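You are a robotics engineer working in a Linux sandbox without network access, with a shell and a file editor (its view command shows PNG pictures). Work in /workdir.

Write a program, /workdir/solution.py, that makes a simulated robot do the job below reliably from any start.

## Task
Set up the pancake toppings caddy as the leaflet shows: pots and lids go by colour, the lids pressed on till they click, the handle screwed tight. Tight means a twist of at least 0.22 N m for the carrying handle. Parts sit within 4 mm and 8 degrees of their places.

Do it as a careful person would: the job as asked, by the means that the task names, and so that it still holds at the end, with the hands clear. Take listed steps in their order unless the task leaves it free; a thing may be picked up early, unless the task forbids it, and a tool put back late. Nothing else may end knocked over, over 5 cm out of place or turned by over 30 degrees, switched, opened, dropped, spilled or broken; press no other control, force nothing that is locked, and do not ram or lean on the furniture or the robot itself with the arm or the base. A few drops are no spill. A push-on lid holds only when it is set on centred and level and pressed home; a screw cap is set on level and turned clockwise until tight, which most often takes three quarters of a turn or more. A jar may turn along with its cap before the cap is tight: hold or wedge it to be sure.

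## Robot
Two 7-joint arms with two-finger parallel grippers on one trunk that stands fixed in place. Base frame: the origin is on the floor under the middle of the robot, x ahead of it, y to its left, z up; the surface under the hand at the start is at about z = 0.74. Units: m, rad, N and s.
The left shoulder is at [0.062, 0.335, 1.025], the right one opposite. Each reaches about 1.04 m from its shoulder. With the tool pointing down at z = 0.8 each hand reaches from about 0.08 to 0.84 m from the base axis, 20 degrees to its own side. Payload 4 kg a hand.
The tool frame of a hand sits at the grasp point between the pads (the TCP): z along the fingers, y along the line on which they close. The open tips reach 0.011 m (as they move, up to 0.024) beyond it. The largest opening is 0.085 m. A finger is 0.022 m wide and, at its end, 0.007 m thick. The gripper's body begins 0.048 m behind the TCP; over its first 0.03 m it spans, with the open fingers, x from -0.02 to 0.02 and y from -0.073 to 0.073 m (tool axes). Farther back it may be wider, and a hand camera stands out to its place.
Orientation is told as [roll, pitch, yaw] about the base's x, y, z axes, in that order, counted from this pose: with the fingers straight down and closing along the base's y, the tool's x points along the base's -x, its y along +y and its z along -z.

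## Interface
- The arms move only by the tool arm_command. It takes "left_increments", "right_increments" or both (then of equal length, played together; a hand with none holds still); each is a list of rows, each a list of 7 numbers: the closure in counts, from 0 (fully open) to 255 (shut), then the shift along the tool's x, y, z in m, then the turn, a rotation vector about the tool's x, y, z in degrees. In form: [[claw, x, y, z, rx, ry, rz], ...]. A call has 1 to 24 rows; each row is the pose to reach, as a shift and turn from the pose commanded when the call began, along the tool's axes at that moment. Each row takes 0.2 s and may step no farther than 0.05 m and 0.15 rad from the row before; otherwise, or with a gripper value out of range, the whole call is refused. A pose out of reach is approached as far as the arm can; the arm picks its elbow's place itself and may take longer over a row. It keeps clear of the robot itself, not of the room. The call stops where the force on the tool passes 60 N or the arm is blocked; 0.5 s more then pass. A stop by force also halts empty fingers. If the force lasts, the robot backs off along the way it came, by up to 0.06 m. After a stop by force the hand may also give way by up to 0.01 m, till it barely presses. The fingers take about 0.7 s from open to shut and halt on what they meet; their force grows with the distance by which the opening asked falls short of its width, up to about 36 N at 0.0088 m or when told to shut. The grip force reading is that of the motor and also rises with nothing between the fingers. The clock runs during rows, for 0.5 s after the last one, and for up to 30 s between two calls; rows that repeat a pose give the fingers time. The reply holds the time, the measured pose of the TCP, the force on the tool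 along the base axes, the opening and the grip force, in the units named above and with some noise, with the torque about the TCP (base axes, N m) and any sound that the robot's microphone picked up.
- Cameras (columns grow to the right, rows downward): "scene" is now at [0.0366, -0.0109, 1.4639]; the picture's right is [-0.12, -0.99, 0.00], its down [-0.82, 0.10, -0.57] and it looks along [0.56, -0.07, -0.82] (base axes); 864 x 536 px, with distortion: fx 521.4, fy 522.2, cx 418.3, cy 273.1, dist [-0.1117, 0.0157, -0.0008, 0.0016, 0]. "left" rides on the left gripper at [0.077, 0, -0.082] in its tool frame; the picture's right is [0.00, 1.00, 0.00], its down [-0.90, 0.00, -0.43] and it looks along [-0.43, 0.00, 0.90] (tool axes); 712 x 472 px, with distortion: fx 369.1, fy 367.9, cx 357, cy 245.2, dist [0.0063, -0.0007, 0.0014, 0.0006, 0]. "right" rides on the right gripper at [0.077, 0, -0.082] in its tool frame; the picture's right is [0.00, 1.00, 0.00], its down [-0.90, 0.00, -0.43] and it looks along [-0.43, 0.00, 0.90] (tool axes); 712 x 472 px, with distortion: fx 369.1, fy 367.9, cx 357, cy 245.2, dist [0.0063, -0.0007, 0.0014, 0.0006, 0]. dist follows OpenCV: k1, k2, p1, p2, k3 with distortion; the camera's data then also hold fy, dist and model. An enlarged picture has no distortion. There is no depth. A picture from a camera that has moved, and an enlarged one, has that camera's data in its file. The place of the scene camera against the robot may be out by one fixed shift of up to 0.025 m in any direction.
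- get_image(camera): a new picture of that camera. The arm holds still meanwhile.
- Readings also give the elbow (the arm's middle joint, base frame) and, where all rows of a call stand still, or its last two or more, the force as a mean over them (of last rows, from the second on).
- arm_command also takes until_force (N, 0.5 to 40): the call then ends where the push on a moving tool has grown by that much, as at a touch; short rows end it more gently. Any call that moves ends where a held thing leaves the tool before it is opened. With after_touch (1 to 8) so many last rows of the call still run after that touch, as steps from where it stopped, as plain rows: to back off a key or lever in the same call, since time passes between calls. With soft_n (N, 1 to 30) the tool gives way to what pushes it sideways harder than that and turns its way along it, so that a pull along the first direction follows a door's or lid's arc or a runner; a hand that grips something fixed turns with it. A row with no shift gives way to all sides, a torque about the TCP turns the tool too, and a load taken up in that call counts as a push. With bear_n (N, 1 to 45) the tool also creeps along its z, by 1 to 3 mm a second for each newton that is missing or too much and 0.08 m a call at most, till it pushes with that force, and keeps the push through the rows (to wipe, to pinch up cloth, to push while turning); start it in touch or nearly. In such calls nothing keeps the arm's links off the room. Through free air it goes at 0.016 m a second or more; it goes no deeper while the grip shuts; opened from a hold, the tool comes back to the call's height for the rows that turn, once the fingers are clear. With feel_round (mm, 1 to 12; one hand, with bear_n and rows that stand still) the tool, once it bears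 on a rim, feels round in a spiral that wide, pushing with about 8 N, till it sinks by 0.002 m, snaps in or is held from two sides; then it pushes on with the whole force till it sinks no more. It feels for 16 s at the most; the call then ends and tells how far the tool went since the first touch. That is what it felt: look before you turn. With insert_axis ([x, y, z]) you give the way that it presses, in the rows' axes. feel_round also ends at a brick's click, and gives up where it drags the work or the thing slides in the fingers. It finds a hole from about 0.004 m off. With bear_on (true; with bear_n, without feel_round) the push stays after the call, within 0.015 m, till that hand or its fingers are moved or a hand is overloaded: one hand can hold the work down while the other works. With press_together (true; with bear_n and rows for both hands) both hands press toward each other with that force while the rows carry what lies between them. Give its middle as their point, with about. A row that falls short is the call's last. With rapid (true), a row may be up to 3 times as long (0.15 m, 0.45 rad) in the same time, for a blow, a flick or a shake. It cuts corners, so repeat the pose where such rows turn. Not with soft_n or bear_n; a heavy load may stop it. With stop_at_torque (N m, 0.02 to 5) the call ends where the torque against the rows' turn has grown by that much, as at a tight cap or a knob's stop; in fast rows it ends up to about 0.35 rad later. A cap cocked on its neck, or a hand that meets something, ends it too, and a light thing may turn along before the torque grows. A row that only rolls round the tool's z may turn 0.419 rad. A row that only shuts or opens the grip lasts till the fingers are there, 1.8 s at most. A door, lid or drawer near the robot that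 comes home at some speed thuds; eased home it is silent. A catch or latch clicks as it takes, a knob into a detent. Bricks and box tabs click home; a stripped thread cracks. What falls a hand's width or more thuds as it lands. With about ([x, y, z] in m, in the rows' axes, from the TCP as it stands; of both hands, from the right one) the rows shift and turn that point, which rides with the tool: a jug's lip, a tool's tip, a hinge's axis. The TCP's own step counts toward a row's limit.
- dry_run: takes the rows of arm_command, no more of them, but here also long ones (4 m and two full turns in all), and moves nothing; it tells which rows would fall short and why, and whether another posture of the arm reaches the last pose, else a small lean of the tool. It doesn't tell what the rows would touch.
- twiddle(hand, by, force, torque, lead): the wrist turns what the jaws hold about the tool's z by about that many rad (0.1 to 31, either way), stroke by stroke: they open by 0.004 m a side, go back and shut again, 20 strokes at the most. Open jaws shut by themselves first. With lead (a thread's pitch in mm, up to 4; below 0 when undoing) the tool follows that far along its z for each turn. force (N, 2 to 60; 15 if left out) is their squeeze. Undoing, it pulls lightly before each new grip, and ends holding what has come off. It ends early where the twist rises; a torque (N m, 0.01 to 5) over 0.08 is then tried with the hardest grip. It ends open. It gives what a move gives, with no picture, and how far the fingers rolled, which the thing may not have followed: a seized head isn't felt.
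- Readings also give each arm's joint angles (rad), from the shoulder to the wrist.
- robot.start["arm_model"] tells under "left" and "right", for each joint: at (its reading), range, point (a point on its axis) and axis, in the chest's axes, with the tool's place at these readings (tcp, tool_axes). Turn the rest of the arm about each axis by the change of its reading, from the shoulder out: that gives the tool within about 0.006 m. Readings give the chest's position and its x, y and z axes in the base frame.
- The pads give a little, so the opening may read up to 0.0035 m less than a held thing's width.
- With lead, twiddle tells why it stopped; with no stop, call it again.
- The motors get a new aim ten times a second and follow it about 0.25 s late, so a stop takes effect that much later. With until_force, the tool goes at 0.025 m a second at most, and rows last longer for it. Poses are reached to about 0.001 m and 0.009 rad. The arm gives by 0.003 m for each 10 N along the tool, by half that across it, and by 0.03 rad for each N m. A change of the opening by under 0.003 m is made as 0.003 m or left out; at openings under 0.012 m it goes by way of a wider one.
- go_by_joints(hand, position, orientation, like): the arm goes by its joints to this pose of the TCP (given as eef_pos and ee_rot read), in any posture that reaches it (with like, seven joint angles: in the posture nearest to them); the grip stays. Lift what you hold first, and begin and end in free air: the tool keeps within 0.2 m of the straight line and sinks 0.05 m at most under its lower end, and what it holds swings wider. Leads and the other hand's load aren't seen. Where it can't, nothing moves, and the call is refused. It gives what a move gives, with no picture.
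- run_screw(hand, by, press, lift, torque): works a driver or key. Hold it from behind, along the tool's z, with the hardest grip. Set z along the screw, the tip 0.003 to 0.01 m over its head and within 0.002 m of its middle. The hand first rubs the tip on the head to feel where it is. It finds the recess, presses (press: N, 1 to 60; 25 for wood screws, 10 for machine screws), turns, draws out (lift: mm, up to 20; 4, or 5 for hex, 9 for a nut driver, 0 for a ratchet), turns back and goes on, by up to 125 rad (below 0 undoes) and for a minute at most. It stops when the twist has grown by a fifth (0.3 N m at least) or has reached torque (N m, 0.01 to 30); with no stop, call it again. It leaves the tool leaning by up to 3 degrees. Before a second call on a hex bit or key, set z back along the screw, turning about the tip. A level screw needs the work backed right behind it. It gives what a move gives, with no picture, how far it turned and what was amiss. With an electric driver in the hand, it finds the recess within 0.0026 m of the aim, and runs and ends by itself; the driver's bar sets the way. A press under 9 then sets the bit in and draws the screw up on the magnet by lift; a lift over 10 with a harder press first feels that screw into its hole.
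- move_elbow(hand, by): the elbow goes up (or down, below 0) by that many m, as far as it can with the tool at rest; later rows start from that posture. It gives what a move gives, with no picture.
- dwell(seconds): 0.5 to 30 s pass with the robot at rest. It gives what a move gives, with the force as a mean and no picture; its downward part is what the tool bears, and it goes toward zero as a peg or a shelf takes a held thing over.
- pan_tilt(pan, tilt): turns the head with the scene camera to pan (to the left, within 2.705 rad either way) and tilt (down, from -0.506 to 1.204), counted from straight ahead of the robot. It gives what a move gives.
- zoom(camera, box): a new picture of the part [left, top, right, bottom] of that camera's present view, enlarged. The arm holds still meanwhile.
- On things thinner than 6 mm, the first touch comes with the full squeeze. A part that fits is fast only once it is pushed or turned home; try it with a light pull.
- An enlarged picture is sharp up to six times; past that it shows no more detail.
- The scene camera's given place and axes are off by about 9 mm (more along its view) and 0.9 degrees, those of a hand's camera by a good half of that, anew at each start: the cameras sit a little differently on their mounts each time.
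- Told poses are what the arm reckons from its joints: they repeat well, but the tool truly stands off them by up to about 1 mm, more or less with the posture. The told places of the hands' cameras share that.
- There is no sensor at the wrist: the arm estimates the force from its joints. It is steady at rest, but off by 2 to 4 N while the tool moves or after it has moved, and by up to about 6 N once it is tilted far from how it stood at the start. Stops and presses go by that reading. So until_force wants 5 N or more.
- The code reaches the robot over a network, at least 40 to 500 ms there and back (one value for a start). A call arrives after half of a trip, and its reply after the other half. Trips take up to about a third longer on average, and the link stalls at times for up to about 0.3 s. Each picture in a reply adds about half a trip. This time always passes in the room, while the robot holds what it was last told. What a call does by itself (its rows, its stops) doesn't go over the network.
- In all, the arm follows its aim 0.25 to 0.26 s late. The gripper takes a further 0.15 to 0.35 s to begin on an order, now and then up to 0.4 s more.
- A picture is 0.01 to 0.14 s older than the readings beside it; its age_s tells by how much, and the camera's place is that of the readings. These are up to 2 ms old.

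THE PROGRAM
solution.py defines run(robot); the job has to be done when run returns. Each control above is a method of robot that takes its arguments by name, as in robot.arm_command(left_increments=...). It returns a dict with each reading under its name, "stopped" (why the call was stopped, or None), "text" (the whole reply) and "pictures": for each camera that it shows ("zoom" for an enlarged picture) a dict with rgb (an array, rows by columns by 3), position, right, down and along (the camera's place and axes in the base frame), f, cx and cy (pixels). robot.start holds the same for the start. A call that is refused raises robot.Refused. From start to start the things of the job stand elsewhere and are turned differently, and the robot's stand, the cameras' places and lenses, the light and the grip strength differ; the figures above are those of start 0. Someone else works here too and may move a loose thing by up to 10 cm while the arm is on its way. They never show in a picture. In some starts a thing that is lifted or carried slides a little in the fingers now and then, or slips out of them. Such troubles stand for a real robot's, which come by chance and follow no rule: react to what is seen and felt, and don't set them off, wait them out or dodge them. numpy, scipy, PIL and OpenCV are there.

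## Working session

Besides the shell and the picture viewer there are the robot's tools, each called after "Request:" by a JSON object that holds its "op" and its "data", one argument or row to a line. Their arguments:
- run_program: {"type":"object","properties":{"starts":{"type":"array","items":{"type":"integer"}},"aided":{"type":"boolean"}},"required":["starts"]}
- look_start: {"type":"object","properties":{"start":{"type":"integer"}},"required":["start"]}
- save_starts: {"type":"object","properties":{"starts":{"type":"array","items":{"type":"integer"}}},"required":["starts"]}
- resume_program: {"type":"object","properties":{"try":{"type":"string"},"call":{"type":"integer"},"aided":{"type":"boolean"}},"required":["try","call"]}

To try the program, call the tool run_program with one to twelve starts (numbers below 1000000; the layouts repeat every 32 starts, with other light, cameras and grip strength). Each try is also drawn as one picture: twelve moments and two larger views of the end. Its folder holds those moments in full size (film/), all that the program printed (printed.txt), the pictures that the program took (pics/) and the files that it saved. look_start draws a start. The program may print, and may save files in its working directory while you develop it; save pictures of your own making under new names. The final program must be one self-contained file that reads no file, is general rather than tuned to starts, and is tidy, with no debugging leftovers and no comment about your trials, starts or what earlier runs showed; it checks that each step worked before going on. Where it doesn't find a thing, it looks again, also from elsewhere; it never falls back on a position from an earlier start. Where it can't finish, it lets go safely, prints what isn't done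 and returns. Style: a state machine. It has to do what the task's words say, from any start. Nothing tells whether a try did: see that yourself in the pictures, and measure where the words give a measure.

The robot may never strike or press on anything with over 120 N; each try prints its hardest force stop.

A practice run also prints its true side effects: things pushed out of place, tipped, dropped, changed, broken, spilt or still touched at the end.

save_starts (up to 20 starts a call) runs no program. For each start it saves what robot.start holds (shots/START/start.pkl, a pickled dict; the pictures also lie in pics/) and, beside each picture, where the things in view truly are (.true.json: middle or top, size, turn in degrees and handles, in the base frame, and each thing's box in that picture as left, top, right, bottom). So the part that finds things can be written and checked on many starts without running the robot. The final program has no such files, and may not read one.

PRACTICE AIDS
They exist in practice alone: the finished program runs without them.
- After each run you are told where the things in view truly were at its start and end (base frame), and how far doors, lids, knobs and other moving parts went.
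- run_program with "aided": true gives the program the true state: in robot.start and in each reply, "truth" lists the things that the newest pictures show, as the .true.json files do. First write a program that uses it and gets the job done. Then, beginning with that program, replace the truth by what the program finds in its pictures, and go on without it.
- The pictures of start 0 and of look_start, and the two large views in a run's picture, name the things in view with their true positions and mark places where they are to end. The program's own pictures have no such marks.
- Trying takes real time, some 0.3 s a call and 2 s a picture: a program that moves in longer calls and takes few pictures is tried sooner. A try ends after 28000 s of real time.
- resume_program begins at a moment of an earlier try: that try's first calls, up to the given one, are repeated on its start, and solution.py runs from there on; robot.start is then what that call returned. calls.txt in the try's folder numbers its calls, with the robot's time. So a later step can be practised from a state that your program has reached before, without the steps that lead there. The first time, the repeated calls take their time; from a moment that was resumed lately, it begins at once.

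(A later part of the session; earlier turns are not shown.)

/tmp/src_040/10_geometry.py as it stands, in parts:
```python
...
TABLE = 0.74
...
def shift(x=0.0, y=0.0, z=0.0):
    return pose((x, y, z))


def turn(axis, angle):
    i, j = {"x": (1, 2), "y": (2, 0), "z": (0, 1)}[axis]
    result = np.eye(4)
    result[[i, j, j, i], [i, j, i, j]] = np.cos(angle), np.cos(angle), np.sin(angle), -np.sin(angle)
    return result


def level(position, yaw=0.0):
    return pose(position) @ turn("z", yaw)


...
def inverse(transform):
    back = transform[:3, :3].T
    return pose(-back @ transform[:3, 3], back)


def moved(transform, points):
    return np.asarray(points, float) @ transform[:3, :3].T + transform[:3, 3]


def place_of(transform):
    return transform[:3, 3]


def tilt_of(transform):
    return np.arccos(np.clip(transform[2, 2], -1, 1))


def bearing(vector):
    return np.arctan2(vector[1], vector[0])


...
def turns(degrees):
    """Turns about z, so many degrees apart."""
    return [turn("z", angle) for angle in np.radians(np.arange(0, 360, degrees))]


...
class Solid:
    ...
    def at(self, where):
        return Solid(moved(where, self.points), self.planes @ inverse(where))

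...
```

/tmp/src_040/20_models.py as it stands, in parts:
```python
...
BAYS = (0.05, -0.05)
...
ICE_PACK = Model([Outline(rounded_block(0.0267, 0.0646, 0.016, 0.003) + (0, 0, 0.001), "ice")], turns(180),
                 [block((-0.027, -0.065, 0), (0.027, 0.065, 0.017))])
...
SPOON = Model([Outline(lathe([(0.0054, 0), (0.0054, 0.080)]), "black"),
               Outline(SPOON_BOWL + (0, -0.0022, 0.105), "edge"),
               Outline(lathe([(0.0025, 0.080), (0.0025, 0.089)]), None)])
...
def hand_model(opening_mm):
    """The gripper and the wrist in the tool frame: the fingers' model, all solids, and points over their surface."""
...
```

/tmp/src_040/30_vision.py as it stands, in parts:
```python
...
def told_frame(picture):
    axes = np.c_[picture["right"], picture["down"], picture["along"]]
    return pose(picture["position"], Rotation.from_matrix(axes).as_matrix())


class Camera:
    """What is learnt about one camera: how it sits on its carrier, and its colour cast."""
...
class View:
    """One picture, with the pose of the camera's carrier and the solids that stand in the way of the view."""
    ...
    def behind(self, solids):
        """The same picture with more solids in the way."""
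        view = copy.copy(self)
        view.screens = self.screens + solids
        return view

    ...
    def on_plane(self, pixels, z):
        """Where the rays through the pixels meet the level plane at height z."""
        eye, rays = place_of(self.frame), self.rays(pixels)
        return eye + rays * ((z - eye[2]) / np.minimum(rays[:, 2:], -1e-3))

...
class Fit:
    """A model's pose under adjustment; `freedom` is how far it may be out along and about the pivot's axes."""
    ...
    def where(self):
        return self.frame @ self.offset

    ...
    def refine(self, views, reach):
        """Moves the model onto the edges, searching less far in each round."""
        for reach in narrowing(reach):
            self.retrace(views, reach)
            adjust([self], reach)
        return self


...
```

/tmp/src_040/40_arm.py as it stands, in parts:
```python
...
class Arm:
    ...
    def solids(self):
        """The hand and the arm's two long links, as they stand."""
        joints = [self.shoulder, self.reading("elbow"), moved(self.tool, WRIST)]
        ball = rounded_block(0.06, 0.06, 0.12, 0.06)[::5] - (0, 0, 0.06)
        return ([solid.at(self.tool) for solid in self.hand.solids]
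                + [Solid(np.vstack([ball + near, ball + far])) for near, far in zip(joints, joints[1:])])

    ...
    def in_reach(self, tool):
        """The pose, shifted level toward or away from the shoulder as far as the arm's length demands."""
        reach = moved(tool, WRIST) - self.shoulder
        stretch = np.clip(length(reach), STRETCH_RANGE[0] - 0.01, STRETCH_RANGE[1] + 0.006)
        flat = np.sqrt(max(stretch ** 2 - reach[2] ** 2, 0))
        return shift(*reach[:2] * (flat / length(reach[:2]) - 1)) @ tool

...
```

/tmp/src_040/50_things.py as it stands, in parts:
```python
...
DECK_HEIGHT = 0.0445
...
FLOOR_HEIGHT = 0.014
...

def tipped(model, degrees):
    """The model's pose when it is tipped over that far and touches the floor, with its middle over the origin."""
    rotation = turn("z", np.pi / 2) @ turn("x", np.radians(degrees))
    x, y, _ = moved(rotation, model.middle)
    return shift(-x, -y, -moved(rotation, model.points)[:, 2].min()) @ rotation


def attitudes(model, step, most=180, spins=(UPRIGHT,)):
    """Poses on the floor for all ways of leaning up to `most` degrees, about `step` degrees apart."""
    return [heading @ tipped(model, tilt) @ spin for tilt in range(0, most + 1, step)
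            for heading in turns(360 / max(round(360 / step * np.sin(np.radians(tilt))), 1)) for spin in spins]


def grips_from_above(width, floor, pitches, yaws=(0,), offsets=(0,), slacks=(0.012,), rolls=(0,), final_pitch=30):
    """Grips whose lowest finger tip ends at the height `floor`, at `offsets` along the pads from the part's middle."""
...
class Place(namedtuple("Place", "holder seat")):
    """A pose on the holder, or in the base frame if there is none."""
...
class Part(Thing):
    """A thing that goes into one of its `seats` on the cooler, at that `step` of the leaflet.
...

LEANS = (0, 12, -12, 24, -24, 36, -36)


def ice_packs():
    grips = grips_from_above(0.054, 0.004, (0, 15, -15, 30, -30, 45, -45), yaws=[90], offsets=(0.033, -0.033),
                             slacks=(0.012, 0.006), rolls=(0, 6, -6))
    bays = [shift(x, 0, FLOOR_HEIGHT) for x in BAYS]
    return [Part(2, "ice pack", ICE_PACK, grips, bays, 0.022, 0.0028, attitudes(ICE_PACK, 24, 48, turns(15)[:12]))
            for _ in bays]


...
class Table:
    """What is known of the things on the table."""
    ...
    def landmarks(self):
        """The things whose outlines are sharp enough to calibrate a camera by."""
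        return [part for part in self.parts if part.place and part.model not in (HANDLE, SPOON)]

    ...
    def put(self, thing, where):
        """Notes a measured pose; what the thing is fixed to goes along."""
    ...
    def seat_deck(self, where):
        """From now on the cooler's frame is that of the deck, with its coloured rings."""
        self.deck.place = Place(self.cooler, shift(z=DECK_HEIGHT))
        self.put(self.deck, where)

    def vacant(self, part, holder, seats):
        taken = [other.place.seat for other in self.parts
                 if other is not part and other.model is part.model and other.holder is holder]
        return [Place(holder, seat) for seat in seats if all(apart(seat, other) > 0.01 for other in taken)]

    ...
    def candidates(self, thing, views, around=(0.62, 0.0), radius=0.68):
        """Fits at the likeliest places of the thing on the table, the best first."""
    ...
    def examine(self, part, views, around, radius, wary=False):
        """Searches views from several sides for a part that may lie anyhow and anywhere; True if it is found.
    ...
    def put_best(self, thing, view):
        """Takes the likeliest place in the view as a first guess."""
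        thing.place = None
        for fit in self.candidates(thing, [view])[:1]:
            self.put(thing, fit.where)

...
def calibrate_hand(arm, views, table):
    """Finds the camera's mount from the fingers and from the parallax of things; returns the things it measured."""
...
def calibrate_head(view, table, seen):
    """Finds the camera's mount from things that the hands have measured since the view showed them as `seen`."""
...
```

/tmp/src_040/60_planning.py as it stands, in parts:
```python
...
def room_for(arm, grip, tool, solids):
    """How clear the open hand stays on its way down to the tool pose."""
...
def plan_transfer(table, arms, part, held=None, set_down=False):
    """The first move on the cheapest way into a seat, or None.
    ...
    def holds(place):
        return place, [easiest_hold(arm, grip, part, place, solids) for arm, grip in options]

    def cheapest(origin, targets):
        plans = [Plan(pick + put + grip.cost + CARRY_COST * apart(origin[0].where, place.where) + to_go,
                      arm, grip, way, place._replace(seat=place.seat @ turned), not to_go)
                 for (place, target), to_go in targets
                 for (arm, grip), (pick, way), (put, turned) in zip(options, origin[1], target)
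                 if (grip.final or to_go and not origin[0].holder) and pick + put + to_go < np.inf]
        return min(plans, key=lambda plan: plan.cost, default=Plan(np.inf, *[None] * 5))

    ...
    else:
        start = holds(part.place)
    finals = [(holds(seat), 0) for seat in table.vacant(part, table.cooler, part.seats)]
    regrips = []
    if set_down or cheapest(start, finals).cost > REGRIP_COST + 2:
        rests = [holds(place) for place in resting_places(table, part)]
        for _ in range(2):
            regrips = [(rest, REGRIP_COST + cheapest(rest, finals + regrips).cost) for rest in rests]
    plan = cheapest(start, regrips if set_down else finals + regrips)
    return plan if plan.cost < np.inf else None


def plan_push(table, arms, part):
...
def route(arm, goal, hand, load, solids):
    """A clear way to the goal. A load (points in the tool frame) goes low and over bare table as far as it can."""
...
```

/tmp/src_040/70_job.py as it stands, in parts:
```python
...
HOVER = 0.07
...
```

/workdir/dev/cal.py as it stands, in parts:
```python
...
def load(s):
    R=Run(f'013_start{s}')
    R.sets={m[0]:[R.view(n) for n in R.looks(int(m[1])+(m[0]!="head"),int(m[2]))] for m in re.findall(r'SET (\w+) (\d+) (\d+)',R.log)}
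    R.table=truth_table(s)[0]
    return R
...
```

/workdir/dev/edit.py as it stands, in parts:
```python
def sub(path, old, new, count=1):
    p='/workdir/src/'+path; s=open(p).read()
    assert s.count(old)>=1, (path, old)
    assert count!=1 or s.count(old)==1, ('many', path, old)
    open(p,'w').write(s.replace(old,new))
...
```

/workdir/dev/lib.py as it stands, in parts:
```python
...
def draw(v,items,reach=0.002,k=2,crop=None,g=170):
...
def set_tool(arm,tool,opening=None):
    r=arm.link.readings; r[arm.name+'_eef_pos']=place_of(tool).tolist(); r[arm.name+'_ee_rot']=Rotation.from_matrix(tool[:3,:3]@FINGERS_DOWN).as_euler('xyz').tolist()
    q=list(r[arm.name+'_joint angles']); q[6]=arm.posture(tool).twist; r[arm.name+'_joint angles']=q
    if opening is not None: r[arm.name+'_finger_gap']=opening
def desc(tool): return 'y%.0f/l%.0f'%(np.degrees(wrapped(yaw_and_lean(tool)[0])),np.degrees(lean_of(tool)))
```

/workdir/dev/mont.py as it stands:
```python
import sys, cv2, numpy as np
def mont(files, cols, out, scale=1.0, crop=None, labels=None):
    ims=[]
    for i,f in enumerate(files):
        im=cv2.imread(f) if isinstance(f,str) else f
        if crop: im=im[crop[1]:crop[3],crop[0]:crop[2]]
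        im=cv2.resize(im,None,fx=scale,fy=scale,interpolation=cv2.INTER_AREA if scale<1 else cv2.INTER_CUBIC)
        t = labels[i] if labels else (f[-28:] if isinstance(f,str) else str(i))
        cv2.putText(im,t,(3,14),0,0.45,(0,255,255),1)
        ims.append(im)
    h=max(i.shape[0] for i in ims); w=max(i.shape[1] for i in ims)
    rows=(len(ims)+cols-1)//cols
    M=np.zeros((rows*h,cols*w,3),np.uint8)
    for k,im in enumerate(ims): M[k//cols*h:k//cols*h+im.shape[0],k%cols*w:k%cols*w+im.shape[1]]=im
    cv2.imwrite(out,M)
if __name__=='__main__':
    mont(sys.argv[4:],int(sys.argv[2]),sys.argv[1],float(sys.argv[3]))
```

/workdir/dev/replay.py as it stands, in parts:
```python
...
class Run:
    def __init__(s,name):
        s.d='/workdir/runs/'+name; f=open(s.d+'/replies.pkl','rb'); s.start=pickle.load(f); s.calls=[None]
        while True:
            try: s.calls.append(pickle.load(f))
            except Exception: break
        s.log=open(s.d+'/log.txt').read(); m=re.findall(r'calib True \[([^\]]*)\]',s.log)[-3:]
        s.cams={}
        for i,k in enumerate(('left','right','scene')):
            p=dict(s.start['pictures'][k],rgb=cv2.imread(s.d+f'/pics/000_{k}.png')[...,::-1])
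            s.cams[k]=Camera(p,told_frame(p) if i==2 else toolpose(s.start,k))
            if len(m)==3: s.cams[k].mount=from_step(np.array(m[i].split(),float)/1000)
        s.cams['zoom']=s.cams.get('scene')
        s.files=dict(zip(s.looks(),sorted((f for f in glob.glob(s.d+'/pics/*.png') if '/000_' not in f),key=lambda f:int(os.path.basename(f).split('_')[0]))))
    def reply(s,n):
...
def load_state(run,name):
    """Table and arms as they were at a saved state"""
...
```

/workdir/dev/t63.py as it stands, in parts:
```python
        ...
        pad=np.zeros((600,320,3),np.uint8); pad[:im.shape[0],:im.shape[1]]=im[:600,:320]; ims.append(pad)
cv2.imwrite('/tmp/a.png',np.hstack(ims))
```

View /workdir/runs/044_start730394/film.png

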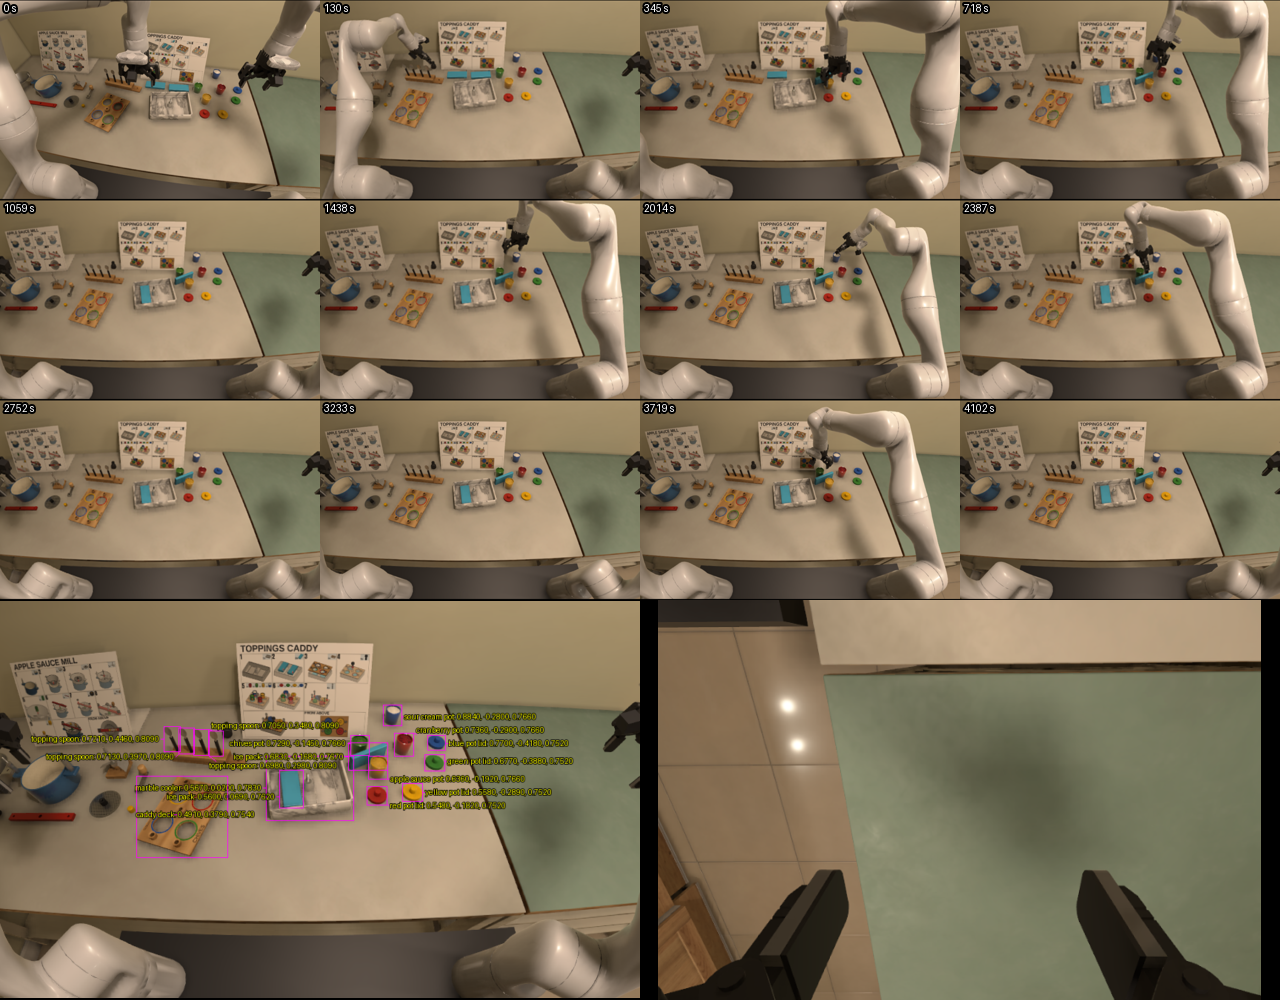

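View /workdir/runs/044_start782237/film.png

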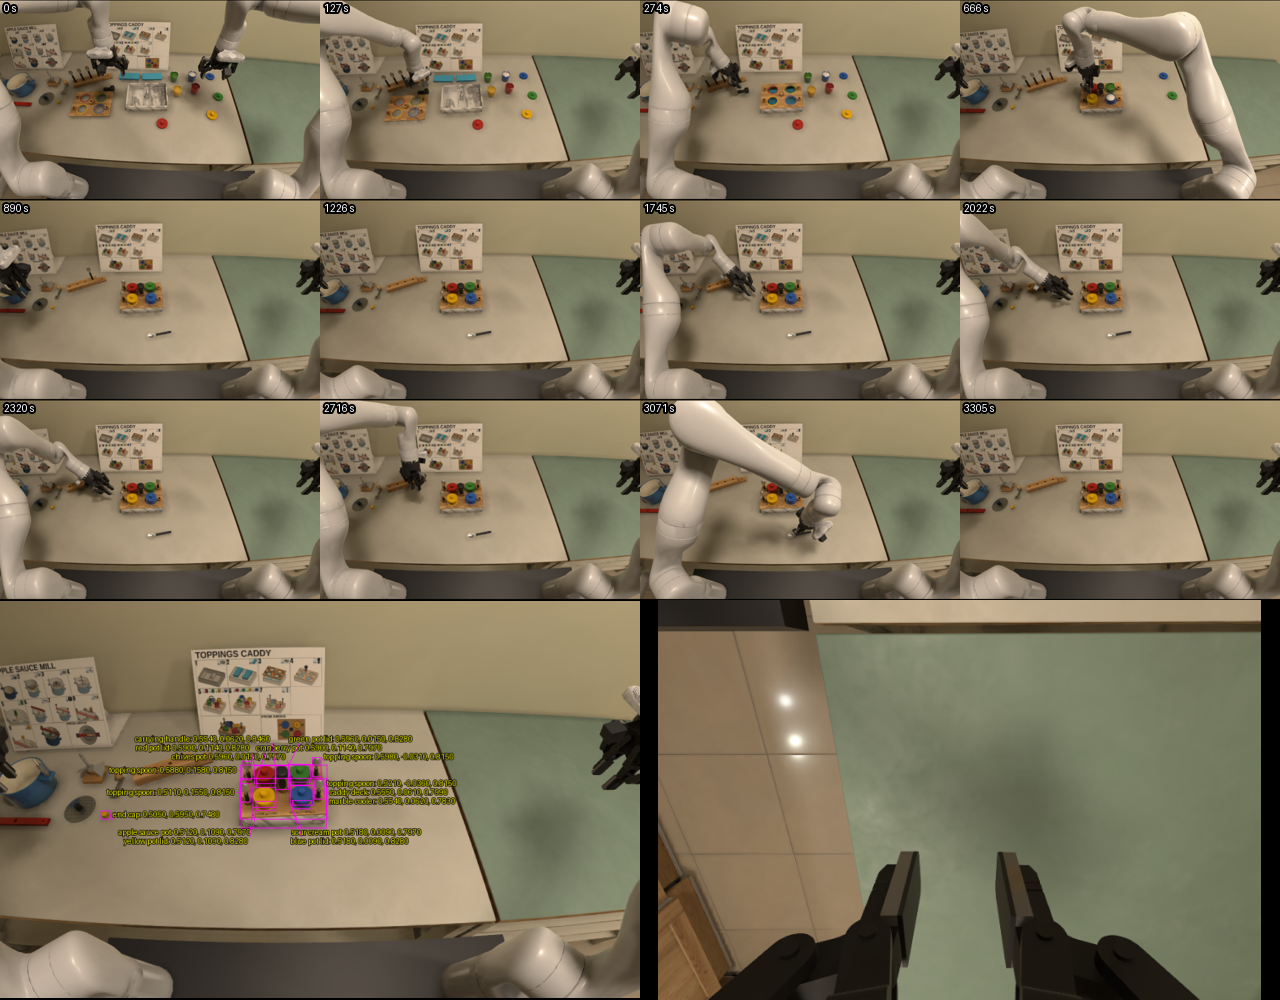

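```bash
cd /workdir; grep -n "ICE_PACK" -B1 -A3 src/20_models.py; sed -n '/^class Model/,/^def /p' src/20_models.py | head -40; sed -n 1,54p dev/lib.py; head -40 dev/plansim.py; ls runs/044_start730394/pics | grep png | wc -l; grep -n get_image runs/044_start730394/calls.txt | sed -n 10,45p | tr '\n' ';'
```

```text
53-       lathe([(0.011, 0), (0.011, 0.044)]), lathe([(0.004, 0.044), (0.004, 0.086)])])
54:ICE_PACK = Model([Outline(rounded_block(0.0267, 0.0646, 0.016, 0.003) + (0, 0, 0.001), "ice")], turns(180),
55-                 [block((-0.027, -0.065, 0), (0.027, 0.065, 0.017))])
56-DECK_PLATE = block((-0.115, -0.086, 0.005), (0.115, 0.086, 0.013))
57-DECK_STUBS = [lathe([(0.014, 0.013), (0.014, 0.029)])] + [
class Model:
    """`alike` lists the turns that leave the thing as it is.

    Its solid `bodies`, the `patches` of colour by which it is searched for, and the outlines
    that tell how it lies when it has `tumbled`, default to its outlines.
    """

    def __init__(self, outlines, alike=(np.eye(4),), bodies=None, patches=None, tumbled=None):
        self.outlines, self.alike, self.tumbled = outlines, alike, tumbled or outlines
        self.patches = patches or [outline for outline in outlines if outline.colour not in ANY_EDGE]
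        self.colour = outlines[0].colour
        self.round = len(alike) > 2
        self.solids = [Solid(body) for body in bodies or [outline.points for outline in outlines]]
        self.points = np.vstack([solid.points for solid in self.solids])
        self.middle = (self.points.min(0) + self.points.max(0)) / 2
        self.radius = np.linalg.norm(self.points - self.middle, axis=1).max()

    def skin(self):
        return np.vstack([solid.skin(0.008) for solid in self.solids])

    def at(self, where):
        return [solid.at(where) for solid in self.solids]


CORNERS = {"red": (1, -1), "green": (-1, -1), "yellow": (1, 1), "blue": (-1, 1)}
HOLES = {colour: (0.050 * x, 0.039 * y) for colour, (x, y) in CORNERS.items()}
SOCKETS = {colour: (0.095 * x, 0.039 * y) for colour, (x, y) in CORNERS.items()}
BAYS = (0.05, -0.05)
RACK_HOLES = [shift(x, 0, 0.008) for x in (0.075, 0.025, -0.025, -0.075)]

COOLER = Model(
    [Outline(rounded_block(0.115, 0.086, 0.0515, 0.005), "marble", False),
     Outline(panel(0.1065, 0.078, 0.050), "opening", False),
     Outline(disc(0.011, 0.0505), "line", False), Outline(disc(0.003, 0.086), "line", False)]
    + [Outline(panel(0.0293 + ridge, 0.0672 + ridge, 0.0185) + (x, 0, 0), "line", False)
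       for x in BAYS for ridge in (0, 0.0021)], turns(180),
    [block((x, -0.086, 0), (x + 0.010, 0.086, 0.052)) for x in (-0.115, 0.105)]
    + [block((-0.115, y, 0), (0.115, y + 0.010, 0.052)) for y in (-0.086, 0.076)]
    + [block((-0.115, -0.086, 0), (0.115, 0.086, 0.010)),
import pickle,glob,json,sys,os
sys.path.insert(0,'/workdir/dev')
from mont import mont
for _f in sorted(glob.glob('/workdir/src/*.py')): exec(compile(open(_f).read(),_f,'exec'))
from scipy.optimize import least_squares
np.set_printoptions(precision=4,suppress=True,linewidth=200)
def yaw_of(w): return bearing(w[:2,0])
def pic(r): return list(r['pictures'].values())[0]
def bgr(v,g=170): return np.clip(v.rgb*g,0,255).astype(np.uint8)[...,::-1].copy()
def draw(v,items,reach=0.002,k=2,crop=None,g=170):
    im=cv2.resize(bgr(v,g),None,fx=k,fy=k,interpolation=cv2.INTER_CUBIC); allp=[]
    for outlines,where in items:
        t=trace(v,outlines,where,reach); pp=v.project(moved(where,t.points)); allp+=list(pp)
        for a,b,f in zip(pp,t.pixels,t.found):
            if f: cv2.circle(im,tuple(((b+0.5)*k*16-8).astype(int)),16,(0,255,0),-1,cv2.LINE_AA,4)
            cv2.circle(im,tuple(((a+0.5)*k*16-8).astype(int)),12,(255,0,255) if f else (0,0,255),-1,cv2.LINE_AA,4)
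    if crop and allp:
        lo=np.maximum(np.min(allp,0)-crop,0)*k; hi=(np.max(allp,0)+crop)*k; im=im[int(lo[1]):int(hi[1]),int(lo[0]):int(hi[0])]
    return im
def paramfit(make,x0,views,reaches=(0.004,0.002,0.001,0.001)):
    """make(x)->(outlines,where); coordinate fit by distance of found pixels to hulls"""
    x=np.array(x0,float)
    for reach in reaches:
        ol,w=make(x); obs=[]
        for v in views:
            for i,o in enumerate(ol):
                if o.colour is None: continue
                sub=[p if j==i else p._replace(colour=None) for j,p in enumerate(ol)]
                t=trace(v,sub,w,reach); obs.append((v,i,t.pixels[t.found]))
        def res(x):
            ol,w=make(x); out=[]
            for v,i,px in obs:
                if len(px)==0: continue
                c,_=v.hull(moved(w,ol[i].points)); n,_=outward_normals(c)
                out.append((px@n.T-np.sum(c*n,1)).max(1)*apart(v.frame,w)/v.focal[0]*1000)
            return np.concatenate(out+[(x-np.array(x0))*30])
        s=least_squares(res,x,loss='cauchy',f_scale=reach*300,x_scale=0.001,diff_step=None,jac='3-point' if 0 else (lambda x: np.array([(res(x+e)-res(x-e))/2e-4 for e in np.eye(len(x))*1e-4]).T),max_nfev=8); x=s.x
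    print('n',len(s.fun),'mad mm',np.median(np.abs(s.fun)))
    return x
def toolpose(r,h): return pose(r[h+'_eef_pos'],Rotation.from_euler('xyz',r[h+'_ee_rot']).as_matrix()@FINGERS_DOWN)
def rectify(v,where,lo,hi,z,res=0.00025,axes=(0,1,2),grid=0.01,g=170):
    xs=np.arange(lo[0],hi[0],res); ys=np.arange(hi[1],lo[1],-res); X,Y=np.meshgrid(xs,ys)
    P=np.zeros(X.shape+(3,)); P[...,axes[0]]=X; P[...,axes[1]]=Y; P[...,axes[2]]=z
    px=v.project(moved(where,P)).astype(np.float32)
    im=np.clip(cv2.remap(v.rgb,px[...,0],px[...,1],cv2.INTER_CUBIC)*g,0,255).astype(np.uint8)[...,::-1].copy()
    if grid:
        o=im.copy()
        for x in np.arange(np.ceil(lo[0]/grid),hi[0]/grid)*grid:
            u=int(round((x-lo[0])/res)); cv2.line(o,(u,0),(u,len(ys)),(255,255,0),1); cv2.putText(im,f'{x*1000:.0f}',(u+1,len(ys)-3),0,0.35,(0,0,255),1)
        for y in np.arange(np.ceil(lo[1]/grid),hi[1]/grid)*grid:
            u=int(round((hi[1]-y)/res)); cv2.line(o,(0,u),(len(xs),u),(255,255,0),1); cv2.putText(im,f'{y*1000:.0f}',(0,u-1),0,0.35,(0,0,255),1)
        im=cv2.addWeighted(im,0.7,o,0.3,0)
    return im
NAMES={'red':'cranberry','green':'chives','yellow':'apple sauce','blue':'sour cream'}
"""plansim.py first_seed last_seed from_step : plays the planner through shuffled layouts"""
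exec(open('/workdir/dev/replay.py').read())
import time
lay=pickle.load(open('/workdir/dev/layouts.pkl','rb'))
def free(t,th,where):
    pts=moved(where,th.model.skin)+(0,0,0.004); others=[o for o in t.known() if (o.holder or o) is not th]
    c=moved(where,th.model.middle)
    return nearness(pts,solids_of(others)+SURROUNDINGS,0.01)>0.004 and all(nearness(moved(o.where,o.model.skin),th.model.at(where),0.01)>0.002 for o in others) and 0.29<c[0]-th.model.radius*0.5 and abs(c[1])<0.52
def nudge(t,th,rng):
    for _ in range(30):
        a=rng.uniform(0,2*np.pi); r=rng.uniform(0.04,0.10); w=shift(r*np.cos(a),r*np.sin(a))@th.where
        if free(t,th,w): t.put(th,w); return
def play(seed,first,verbose=False):
    rng=np.random.default_rng(seed); s=sorted(lay)[seed%len(lay)]
    t,arms,_=load_state(*lay[s]); notes=[]
    def seat(p,goal):
        p.place=goal; p.done=True
        if p is t.deck: t.seat_deck(goal.where)
    for p in t.parts:
        if p.step<first:
            v=t.vacant(p,t.cooler,p.seats); seat(p,v[rng.integers(len(v))] if p is t.deck else v[0])
    if seed>=len(lay):
        nudge(t,t.cooler,rng)
        if rng.random()<0.3: nudge(t,t.rack,rng)
    nudged=set()
    for it in range(40):
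        parts=sorted(t.waiting(),key=lambda p:p.middle[0])
        if not parts: return s,t,'ok',notes
        if seed>=len(lay) and not parts[0].holder and parts[0] not in nudged:
            nudged.add(parts[0])
            if rng.random()<0.4: nudge(t,parts[0],rng)
        p,pl=next(((p,pl) for p in parts for pl in [plan_transfer(t,arms,p)] if pl),(parts[0],None))
        if not pl:
            p,pu=next(((p,pl) for p in parts for pl in [plan_push(t,arms,p)] if pl),(parts[0],None))
            if not pu: return s,t,'DEAD %s %s'%(p.name,np.round(p.middle*1000)),notes
            p.place=Place(None,shift(*pu[2])@p.where); notes.append('push '+p.name); continue
        a=pl.arm
        try:
            for o in arms:
                if o is not a: set_tool(o,o.home)
603
25:25 72.8 s get_image;27:27 77.5 s get_image;29:29 87.4 s get_image;41:41 107.2 s get_image;44:44 113.9 s get_image;46:46 117.0 s get_image;48:48 130.2 s get_image;50:50 132.5 s get_image;52:52 133.6 s get_image;59:59 156.6 s get_image;62:62 165.1 s get_image;64:64 170.3 s get_image;66:66 172.5 s get_image;68:68 177.8 s get_image;74:74 182.7 s get_image;76:76 184.7 s get_image;78:78 187.5 s get_image;81:81 195.5 s get_image;84:84 203.2 s get_image;85:85 203.4 s get_image;90:90 220.8 s get_image;92:92 225.9 s get_image;94:94 230.5 s get_image;101:101 238.1 s get_image;103:103 239.8 s get_image;110:110 255.4 s get_image;112:112 261.6 s get_image;115:115 269.5 s get_image;117:117 274.4 s get_image;119:119 289.4 s get_image;121:121 295.1 s get_image;123:123 298.6 s get_image;125:125 313.8 s get_image;128:128 322.9 s get_image;130:130 328.2 s get_image;132:132 345.5 s get_image;
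```

```bash
cd /workdir; rm -rf /tmp/src_044; cp -r src /tmp/src_044; cp -r src dev/src_044
python3 - <<'E'
exec(open('dev/edit.py').read())
sub('50_things.py','''def tipped(model, degrees):
    """The model's pose when it is tipped over that far and touches the floor, with its middle over the origin."""
    rotation = turn("z", np.pi / 2) @ turn("x", np.radians(degrees))
''','''def tipped(model, degrees, spin=90):
    """The model's pose when it is spun, tipped over that far and touches the floor, its middle over the origin."""
    rotation = turn("y", np.radians(degrees)) @ turn("z", np.radians(spin))
''')
sub('50_things.py','''LEANS = (0, 12, -12, 24, -24, 36, -36)


def ice_packs():
    grips =''','''LEANS = (0, 12, -12, 24, -24, 36, -36)
ON_EDGE, TOPPLING = tipped(ICE_PACK, 90, spin=0), tipped(ICE_PACK, 55, spin=0)


def ice_packs():
    """One that stands on its long edge is taken by its faces and let go leaning, so that it falls flat."""
    grips =''')
sub('50_things.py','''    bays = [shift(x, 0, FLOOR_HEIGHT) for x in BAYS]
    return [Part(2, "ice pack", ICE_PACK, grips, bays, 0.022, 0.0028, attitudes(ICE_PACK, 24, 48, turns(15)[:12]))
            for _ in bays]
''','''    grips += [grip._replace(tool=inverse(ON_EDGE) @ grip.tool, final=False)
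              for grip in grips_from_above(0.017, 0.034, (0, 20, -20), (90, 270), (0, 0.03, -0.03), (0.014, 0.007))]
    falls = attitudes(ICE_PACK, 24, 48, turns(15)[:12])
    falls += [heading @ tipped(ICE_PACK, tilt, spin=0) for heading in turns(15) for tilt in (68, 90)]
    bays = [shift(x, 0, FLOOR_HEIGHT) for x in BAYS]
    return [Part(2, "ice pack", ICE_PACK, grips, bays, 0.022, 0.0028, falls) for _ in bays]
''')
sub('60_planning.py','''    plan = cheapest(start, regrips if set_down else finals + regrips)
''','''    plan = cheapest(start, regrips if set_down else finals + regrips)
    if plan.cost == np.inf and part.model is ICE_PACK:
        plan = cheapest(start, [(holds(Place(None, flat.seat @ TOPPLING)), to_go) for (flat, _), to_go in regrips])
''')
E
cat > dev/plain.py <<'E'
"""offline access to a plain-build run: calibrates from its pictures"""
exec(open('/workdir/dev/replay.py').read())
import time
_ref=Run('041_start2063')
class Plain:
    def __init__(s,name):
        s.d='/workdir/runs/'+name
        s.files=sorted((f for f in glob.glob(s.d+'/pics/*.png') if '/000_' not in f),key=lambda f:int(os.path.basename(f).split('_')[0]))
        rows=[l.split() for l in open(s.d+'/calls.txt') if 'get_image' in l or 'zoom' in l]
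        s.times=[float(r[1]) for r in rows]; s.kind=[os.path.basename(f).split('_')[1][:-4] for f in s.files]
        s.cams={}
        for k in('left','right','scene'):
            p=s.pic(s.d+f'/pics/000_{k}.png'); s.cams[k]=Camera(p,told_frame(p)@inverse(_ref.cams[k].told_mount))
        s.cams['zoom']=s.cams['scene']; t=s.table=Table(); wide=s.view(0)
        for th in t.search_order: t.put_best(th,wide)
        seen={th:th.where for th in t.landmarks()}; measured=[]
        class A: pass
        for k,a in(('left',1),('right',6)):
            arm=A(); arm.camera=s.cams[k]; arm.hand=hand_model(85); arm.name=k
            measured+=calibrate_hand(arm,[s.view(i) for i in range(a,a+5)],t)
        calibrate_head(wide,t,{th:seen[th] for th in measured})
        wide=s.view(11)
        for th in t.search_order:
            if th not in measured: t.put_best(th,wide)
    def pic(s,f): return dict(json.load(open(f[:-4]+'.json')),rgb=cv2.imread(f)[...,::-1].copy())
    def view(s,i,gap=85):
        p=s.pic(s.files[i]); k=s.kind[i]; c=told_frame(p)@inverse(s.cams[k].told_mount)
        return View(p,s.cams[k],c,hand_model(gap).fingers.at(c) if k in('left','right') else [])
    def aim(s,i):
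        v=s.view(i); return v.on_plane([v.size/2],TABLE)[0][:2]
E
cat > dev/t60.py <<'E'
exec(open('/workdir/dev/plain.py').read())
print(np.abs(tipped(SPOON,90)[:3,:3]-(turn('z',np.pi/2)@turn('x',np.pi/2))[:3,:3]).max())
R=Plain('044_start730394'); t=R.table
for th in t.search_order: print(th.name, th.place and np.round(th.middle*1000))
print([(i,R.kind[i][0],int(R.times[i]),tuple(int(x) for x in R.aim(i)*100)) for i in range(22,80)])
E
time python3 dev/t60.py
```

```text
6.123233995736766e-17
leaflet None
deck [492. 376. 754.]
spoon rack [705. 342. 755.]
cooler [566.  19. 783.]
ice pack [735. 129. 748.]
ice pack [730. -26. 748.]
red lid [ 548. -181.  752.]
green lid [ 677. -387.  752.]
yellow lid [ 558. -288.  752.]
blue lid [ 767. -413.  752.]
handle [831. 302. 756.]
red pot [ 736. -289.  766.]
green pot [ 729. -144.  766.]
yellow pot [ 640. -189.  766.]
blue pot [ 886. -280.  766.]
[(22, 'l', 113, (81, 29)), (23, 'l', 117, (81, 31)), (24, 'l', 130, (81, 30)), (25, 'l', 132, (81, 30)), (26, 'l', 133, (81, 30)), (27, 'z', 143, (76, -30)), (28, 'z', 144, (73, -14)), (29, 'z', 144, (79, -16)), (30, 'r', 156, (72, -15)), (31, 'r', 165, (70, -10)), (32, 'r', 170, (68, -14)), (33, 'r', 172, (71, -14)), (34, 'r', 177, (73, -11)), (35, 'z', 178, (66, -20)), (36, 'z', 178, (92, -29)), (37, 'z', 179, (51, 6)), (38, 'z', 179, (58, 7)), (39, 'r', 182, (92, -25)), (40, 'r', 184, (92, -26)), (41, 'r', 187, (92, -22)), (42, 'r', 195, (87, -28)), (43, 'r', 203, (92, -24)), (44, 's', 203, (53, -1)), (45, 'l', 220, (60, 3)), (46, 'l', 225, (52, 2)), (47, 'l', 230, (72, -1)), (48, 'l', 238, (72, -2)), (49, 'l', 239, (72, -2)), (50, 's', 255, (53, -1)), (51, 'r', 261, (66, -13)), (52, 'r', 269, (56, -4)), (53, 'r', 274, (57, -15)), (54, 'r', 289, (64, -16)), (55, 'r', 295, (62, -11)), (56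, 'r', 298, (66, -12)), (57, 'r', 313, (76, -17)), (58, 'r', 322, (77, -22)), (59, 'r', 328, (72, -20)), (60, 'r', 345, (41, -20)), (61, 'r', 349, (44, -16)), (62, 'r', 356, (46, -22)), (63, 'r', 371, (66, -23)), (64, 'r', 377, (62, -12)), (65, 'r', 381, (61, -18)), (66, 'z', 392, (55, -18)), (67, 'z', 392, (69, -40)), (68, 'z', 392, (56, -29)), (69, 'z', 393, (78, -43)), (70, 'z', 393, (76, -30)), (71, 'z', 394, (79, -15)), (72, 'r', 399, (77, -12)), (73, 'r', 408, (78, -17)), (74, 'r', 414, (73, -15)), (75, 'r', 416, (71, -14)), (76, 'r', 421, (73, -11)), (77, 'z', 422, (66, -20)), (78, 'z', 423, (92, -29)), (79, 'z', 423, (53, -3))]
real	0m17.029s
user	0m18.699s
sys	0m0.590s
```

```bash
cd /workdir; sed -n 40,70p dev/plansim.py; grep -n "def set_tool" -A8 dev/lib.py; cat > dev/t61.py <<'E'
exec(open('/workdir/dev/plain.py').read())
R=Plain('044_start782237'); t=R.table
print([(i,R.kind[i][0],int(R.times[i]),tuple(int(x) for x in R.aim(i)*100)) for i in range(len(R.files)) if 780<R.times[i]<1700])
E
python3 dev/t61.py
```

```text
                if o is not a: set_tool(o,o.home)
            tool=p.where@pl.way@pl.grip.tool; hand=hand_model(round(1000*(pl.grip.width+pl.grip.slack))).skin
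            hover=a.in_reach(shift(z=HOVER)@tool); route(a,hover,hand,np.zeros((0,3)),t.solids())
            set_tool(a,a.in_reach(shift(z=p.entry if p.middle[2]>TABLE+.04 else .025)@tool)); old=p.place; p.place=None
            goal=shift(z=p.entry if pl.goal.holder else .02)@pl.goal.where@pl.grip.tool
            route(a,goal,hand_model(round(1000*pl.grip.width)).skin,moved(inverse(pl.grip.tool),p.model.skin),t.solids()); set_tool(a,goal)
        except Trouble as e: notes.append('ROUTE %s %s'%(p.name,'load' if p.place is None else 'empty'))
        if pl.final: seat(p,pl.goal)
        else: p.place=pl.goal; notes.append('regrip '+p.name)
        if pl.final and lean_of(tool)>0.3: notes.append('lean%.0f %s'%(np.degrees(lean_of(tool)),p.name))
    return s,t,'LOOP',notes
if __name__=='__main__':
    for seed in range(int(sys.argv[1]),int(sys.argv[2])+1):
        t0=time.time(); s,t,r,notes=play(seed,int(sys.argv[3])); c=t.cooler.where
        print(seed,s,'(%.0f %.0f %.0f)'%(c[0,3]*1000,c[1,3]*1000,np.degrees(bearing(c[:,0]))),r,dict(Counter(notes)),'%.0fs'%(time.time()-t0),flush=True)
88:def set_tool(arm,tool,opening=None):
89-    r=arm.link.readings; r[arm.name+'_eef_pos']=place_of(tool).tolist(); r[arm.name+'_ee_rot']=Rotation.from_matrix(tool[:3,:3]@FINGERS_DOWN).as_euler('xyz').tolist()
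90-    q=list(r[arm.name+'_joint angles']); q[6]=arm.posture(tool).twist; r[arm.name+'_joint angles']=q
91-    if opening is not None: r[arm.name+'_finger_gap']=opening
92-def desc(tool): return 'y%.0f/l%.0f'%(np.degrees(wrapped(yaw_and_lean(tool)[0])),np.degrees(lean_of(tool)))
[(114, 'l', 781, (54, 14)), (115, 'l', 789, (87, 26)), (116, 's', 790, (56, -4)), (117, 'l', 801, (68, 44)), (118, 'l', 808, (67, 47)), (119, 'l', 810, (67, 47)), (120, 'l', 819, (50, 19)), (121, 'l', 835, (46, 16)), (122, 'l', 842, (80, 26)), (123, 's', 843, (56, -4)), (124, 'l', 853, (70, 39)), (125, 'l', 860, (69, 42)), (126, 'l', 862, (69, 42)), (127, 's', 891, (56, -4)), (128, 'r', 898, (97, -48)), (129, 'r', 908, (98, -44)), (130, 'r', 910, (99, -41)), (131, 'r', 942, (90, -44)), (132, 'r', 953, (90, -48)), (133, 'r', 960, (85, -45)), (134, 'r', 997, (92, -48)), (135, 'r', 1007, (93, -44)), (136, 'r', 1009, (94, -41)), (137, 'l', 1052, (46, 33)), (138, 'l', 1056, (41, 31)), (139, 'l', 1060, (44, 26)), (140, 'l', 1097, (53, 19)), (141, 'l', 1106, (55, 12)), (142, 'l', 1108, (53, 12)), (143, 's', 1136, (56, -4)), (144, 'l', 1149, (72, 35)), (145, 'l', 1154, (71, 38)), (146, 'l', 1156, (71, 38)), (147, 'l', 1165, (59, 1)), (148, 'l', 1181, (55, -1)), (149, 'l', 1188, (88, 7)), (150, 's', 1189, (56, -4)), (151, 's', 1226, (56, -4)), (152, 'r', 1232, (97, -48)), (153, 'r', 1242, (98, -44)), (154, 'r', 1245, (100, -43)), (155, 'r', 1277, (91, -44)), (156, 'r', 1287, (90, -48)), (157, 'r', 1294, (86, -45)), (158, 'r', 1331, (94, -48)), (159, 'r', 1342, (94, -44)), (160, 'r', 1344, (95, -41)), (161, 'l', 1387, (46, 33)), (162, 'l', 1391, (41, 31)), (163, 'l', 1395, (44, 26)), (164, 'l', 1428, (55, 14)), (165, 'l', 1435, (55, 19)), (166, 'l', 1443, (56, 14)), (167, 's', 1469, (56, -4)), (168, 's', 1502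, (56, -4)), (169, 'r', 1509, (97, -48)), (170, 'r', 1519, (98, -44)), (171, 'r', 1521, (99, -41)), (172, 'r', 1554, (75, -44)), (173, 'r', 1562, (74, -48)), (174, 'r', 1567, (71, -45)), (175, 'r', 1604, (90, -44)), (176, 'r', 1614, (88, -48)), (177, 'r', 1620, (84, -45)), (178, 'l', 1663, (46, 33)), (179, 'l', 1667, (41, 31)), (180, 'l', 1671, (44, 26))]
```

```bash
cd /workdir; cat > dev/t61.py <<'E'
exec(open('/workdir/dev/plain.py').read())
R=Plain('044_start782237'); t=R.table
for th in t.search_order: print(th.name, th.place and np.round(th.middle*1000),end='; ')
t.put(t.cooler,level((0.554,0.062,TABLE),np.radians(-87)))
for p in t.parts[:-4]:
    p.place=t.vacant(p,t.cooler,p.seats)[0]; p.done=True
    if p is t.deck: t.seat_deck(level((0.555,0.061,TABLE+DECK_HEIGHT),np.radians(93)))
sp=t.parts[-4:]
for p,seat in zip(sp[:3],[sp[0].seats[i] for i in (0,1,2)]): p.place=Place(t.cooler,seat); p.done=True
p=sp[3]; p.place=None
print()
for i in (127,151,168):
    fits=t.candidates(p,[R.view(i)])
    print(i,[(tuple(int(x) for x in moved(f.where,SPOON.middle)[:2]*1000),round(f.support,2),int(f.matched)) for f in fits])
ims=[]
for a,spot in((137,(0.45,0.3)),(161,(0.45,0.3))):
    views=[R.view(i,29) for i in range(a,a+3)]; p.place=None
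    ok=t.examine(p,views,np.r_[spot,TABLE],0.2,True); print(a,ok,ok and np.round(p.middle*1000),ok and np.degrees(tilt_of(p.where)),p.holder)
    if ok:
        f=Fit(SPOON,p.where,np.zeros(6),tumbled=True).refine([v.behind(t.solids(p)) for v in views],0.001); print(f.support,f.matched,f.in_sight)
        if a==137: ims=[draw(v.behind(t.solids(p)),[(SPOON.tumbled,p.where)],k=1) for v in views]
ims.append(cv2.resize(bgr(R.view(127)),(712,472)))
cv2.imwrite('/tmp/a.png',np.vstack([np.hstack(ims[:2]),np.hstack(ims[2:4])]) if len(ims)==4 else ims[0])
E
cat > dev/t60.py <<'E'
exec(open('/workdir/dev/plain.py').read())
R=Plain('044_start730394'); t=R.table
t.put(t.leaflet,load_state('041_start2070',os.path.basename(sorted(glob.glob('/workdir/runs/041_start2070/state_*choose*'))[0])[6:-4])[0].leaflet.where)
p=t.parts[1]; p.place=None
t.put(t.parts[-5],level((0.636,-0.192,TABLE),0)) if 0 else None
for a in (51,54,63,74):
    views=[R.view(i) for i in range(a,a+3)]; p.place=None; t0=time.time()
    ok=t.examine(p,views,np.r_[R.aim(a+1),TABLE],0.2,True)
    print(a,ok,ok and (np.round(p.middle*1000,1),np.degrees(tilt_of(p.where)),np.degrees(bearing(p.where[:,1]))-90),'%.0fs'%(time.time()-t0))
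    if ok:
        f=Fit(ICE_PACK,p.where,np.zeros(6),tumbled=True).refine([v.behind(t.solids(p)) for v in views],0.001); print('  ',f.support,f.matched,f.in_sight); last=p.place
p.place=last
_,arms,_=load_state('041_start2070',os.path.basename(sorted(glob.glob('/workdir/runs/041_start2070/state_*choose*'))[0])[6:-4])
t.parts[0].place=Place(t.cooler,t.parts[0].seats[0]); t.parts[0].done=True
t0=time.time(); pl=plan_transfer(t,arms,p); print('%.0fs'%(time.time()-t0))
if pl:
    tool=p.where@pl.way@pl.grip.tool
    print(pl.cost,pl.arm.name,pl.grip.width,pl.grip.slack,desc(tool),np.round(place_of(tool)*1000),'room',room_for(pl.arm,pl.grip,tool,t.solids(p)),'goal',np.round(place_of(pl.goal.where)*1000),np.degrees(tilt_of(pl.goal.where)),desc(pl.goal.where@pl.grip.tool),pl.final)
    a=pl.arm; route(a,a.in_reach(shift(z=HOVER)@tool),hand_model(31).skin,np.zeros((0,3)),t.solids())
    set_tool(a,shift(z=0.025)@tool); p.place=None
    way=route(a,shift(z=.02)@pl.goal.where@pl.grip.tool,hand_model(17).skin,moved(inverse(pl.grip.tool),p.model.skin),t.solids())
    print([(tuple(int(x) for x in place_of(w)*1000),desc(w)) for w in way])
    print('held replan',plan_transfer(t,arms,p,(a,pl.grip)) is not None)
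    p.place=pl.goal; print('from goal',plan_transfer(t,arms,p) is not None)
E
(time python3 dev/t60.py) > /tmp/t60.txt 2>&1 & python3 dev/t61.py; wait; cat /tmp/t60.txt
```

```text
leaflet [901. 147. 872.]; deck [504. 381. 754.]; spoon rack [688. 426. 755.]; cooler [553.  63. 783.]; ice pack [730.  42. 748.]; ice pack [727. 190. 748.]; red lid [396. -25. 752.]; green lid [ 588. -364.  752.]; yellow lid [ 456. -301.  752.]; blue lid [ 753. -341.  752.]; handle [611. 301. 756.]; red pot [ 624. -220.  766.]; green pot [714. -96. 766.]; yellow pot [ 598. -110.  766.]; blue pot [ 727. -211.  766.]; 
127 [((954, -459), np.float64(1.0), 22), ((790, 433), np.float64(0.76), 26), ((899, -459), np.float64(0.72), 31), ((266, -461), np.float64(0.69), 31)]
151 [((953, -459), np.float64(1.0), 23), ((262, -461), np.float64(0.76), 34), ((769, -461), np.float64(0.76), 32), ((900, -459), np.float64(0.74), 32), ((295, -462), np.float64(0.66), 29)]
168 [((955, -459), np.float64(1.0), 22), ((899, -459), np.float64(0.72), 31), ((587, -459), np.float64(0.7), 30), ((774, -459), np.float64(0.69), 29), ((267, -461), np.float64(0.64), 29)]
137 True [529. 182. 745.] 90.0 None
0.5126582278481012 81 158
161 True [532. 181. 741.] 90.68844500409712 None
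0.589041095890411 86 146
51 True (array([ 683.2, -167.3,  767.3]), np.float64(89.32564684178223), np.float64(-153.18957552013387)) 10s
   0.8015873015873016 202 252
54 True (array([ 682.4, -167.5,  767.2]), np.float64(90.54658823761136), np.float64(26.975518466524008)) 11s
   0.8494983277591973 254 299
63 True (array([ 682.9, -166.8,  767. ]), np.float64(88.23727301641827), np.float64(26.96457755868589)) 10s
   0.6829268292682927 280 410
74 True (array([ 682.1, -167.8,  767.9]), np.float64(91.65530359413471), np.float64(26.81401704357603)) 11s
   0.7873417721518987 311 395
7s
9.317944973515317 right 0.017 0.007 y117/l2 [ 696. -194.  800.] room 0.004839923616460906 goal [363. -86. 762.] 54.99999999999999 y-150/l35 False
[((696, -193, 869), 'y117/l2'), ((676, -204, 869), 'y122/l1'), ((655, -213, 869), 'y127/l2'), ((635, -222, 869), 'y132/l4'), ((613, -229, 869), 'y138/l6'), ((592, -235, 869), 'y143/l9'), ((570, -240, 868), 'y148/l11'), ((547, -242, 841), 'y153/l13'), ((525, -242, 839), 'y158/l15'), ((503, -238, 827), 'y163/l17'), ((482, -230, 826), 'y169/l19'), ((463, -218, 826), 'y174/l21'), ((446, -203, 826), 'y179/l23'), ((432, -185, 825), 'y-176/l25'), ((421, -166, 825), 'y-171/l27'), ((412, -145, 824), 'y-166/l29'), ((405, -124, 824), 'y-160/l31'), ((399, -102, 823), 'y-155/l33'), ((394, -80, 822), 'y-150/l35'), ((394, -80, 812), 'y-150/l35')]
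held replan True
from goal True

real	1m23.656s
user	1m21.907s
sys	0m0.586s
```

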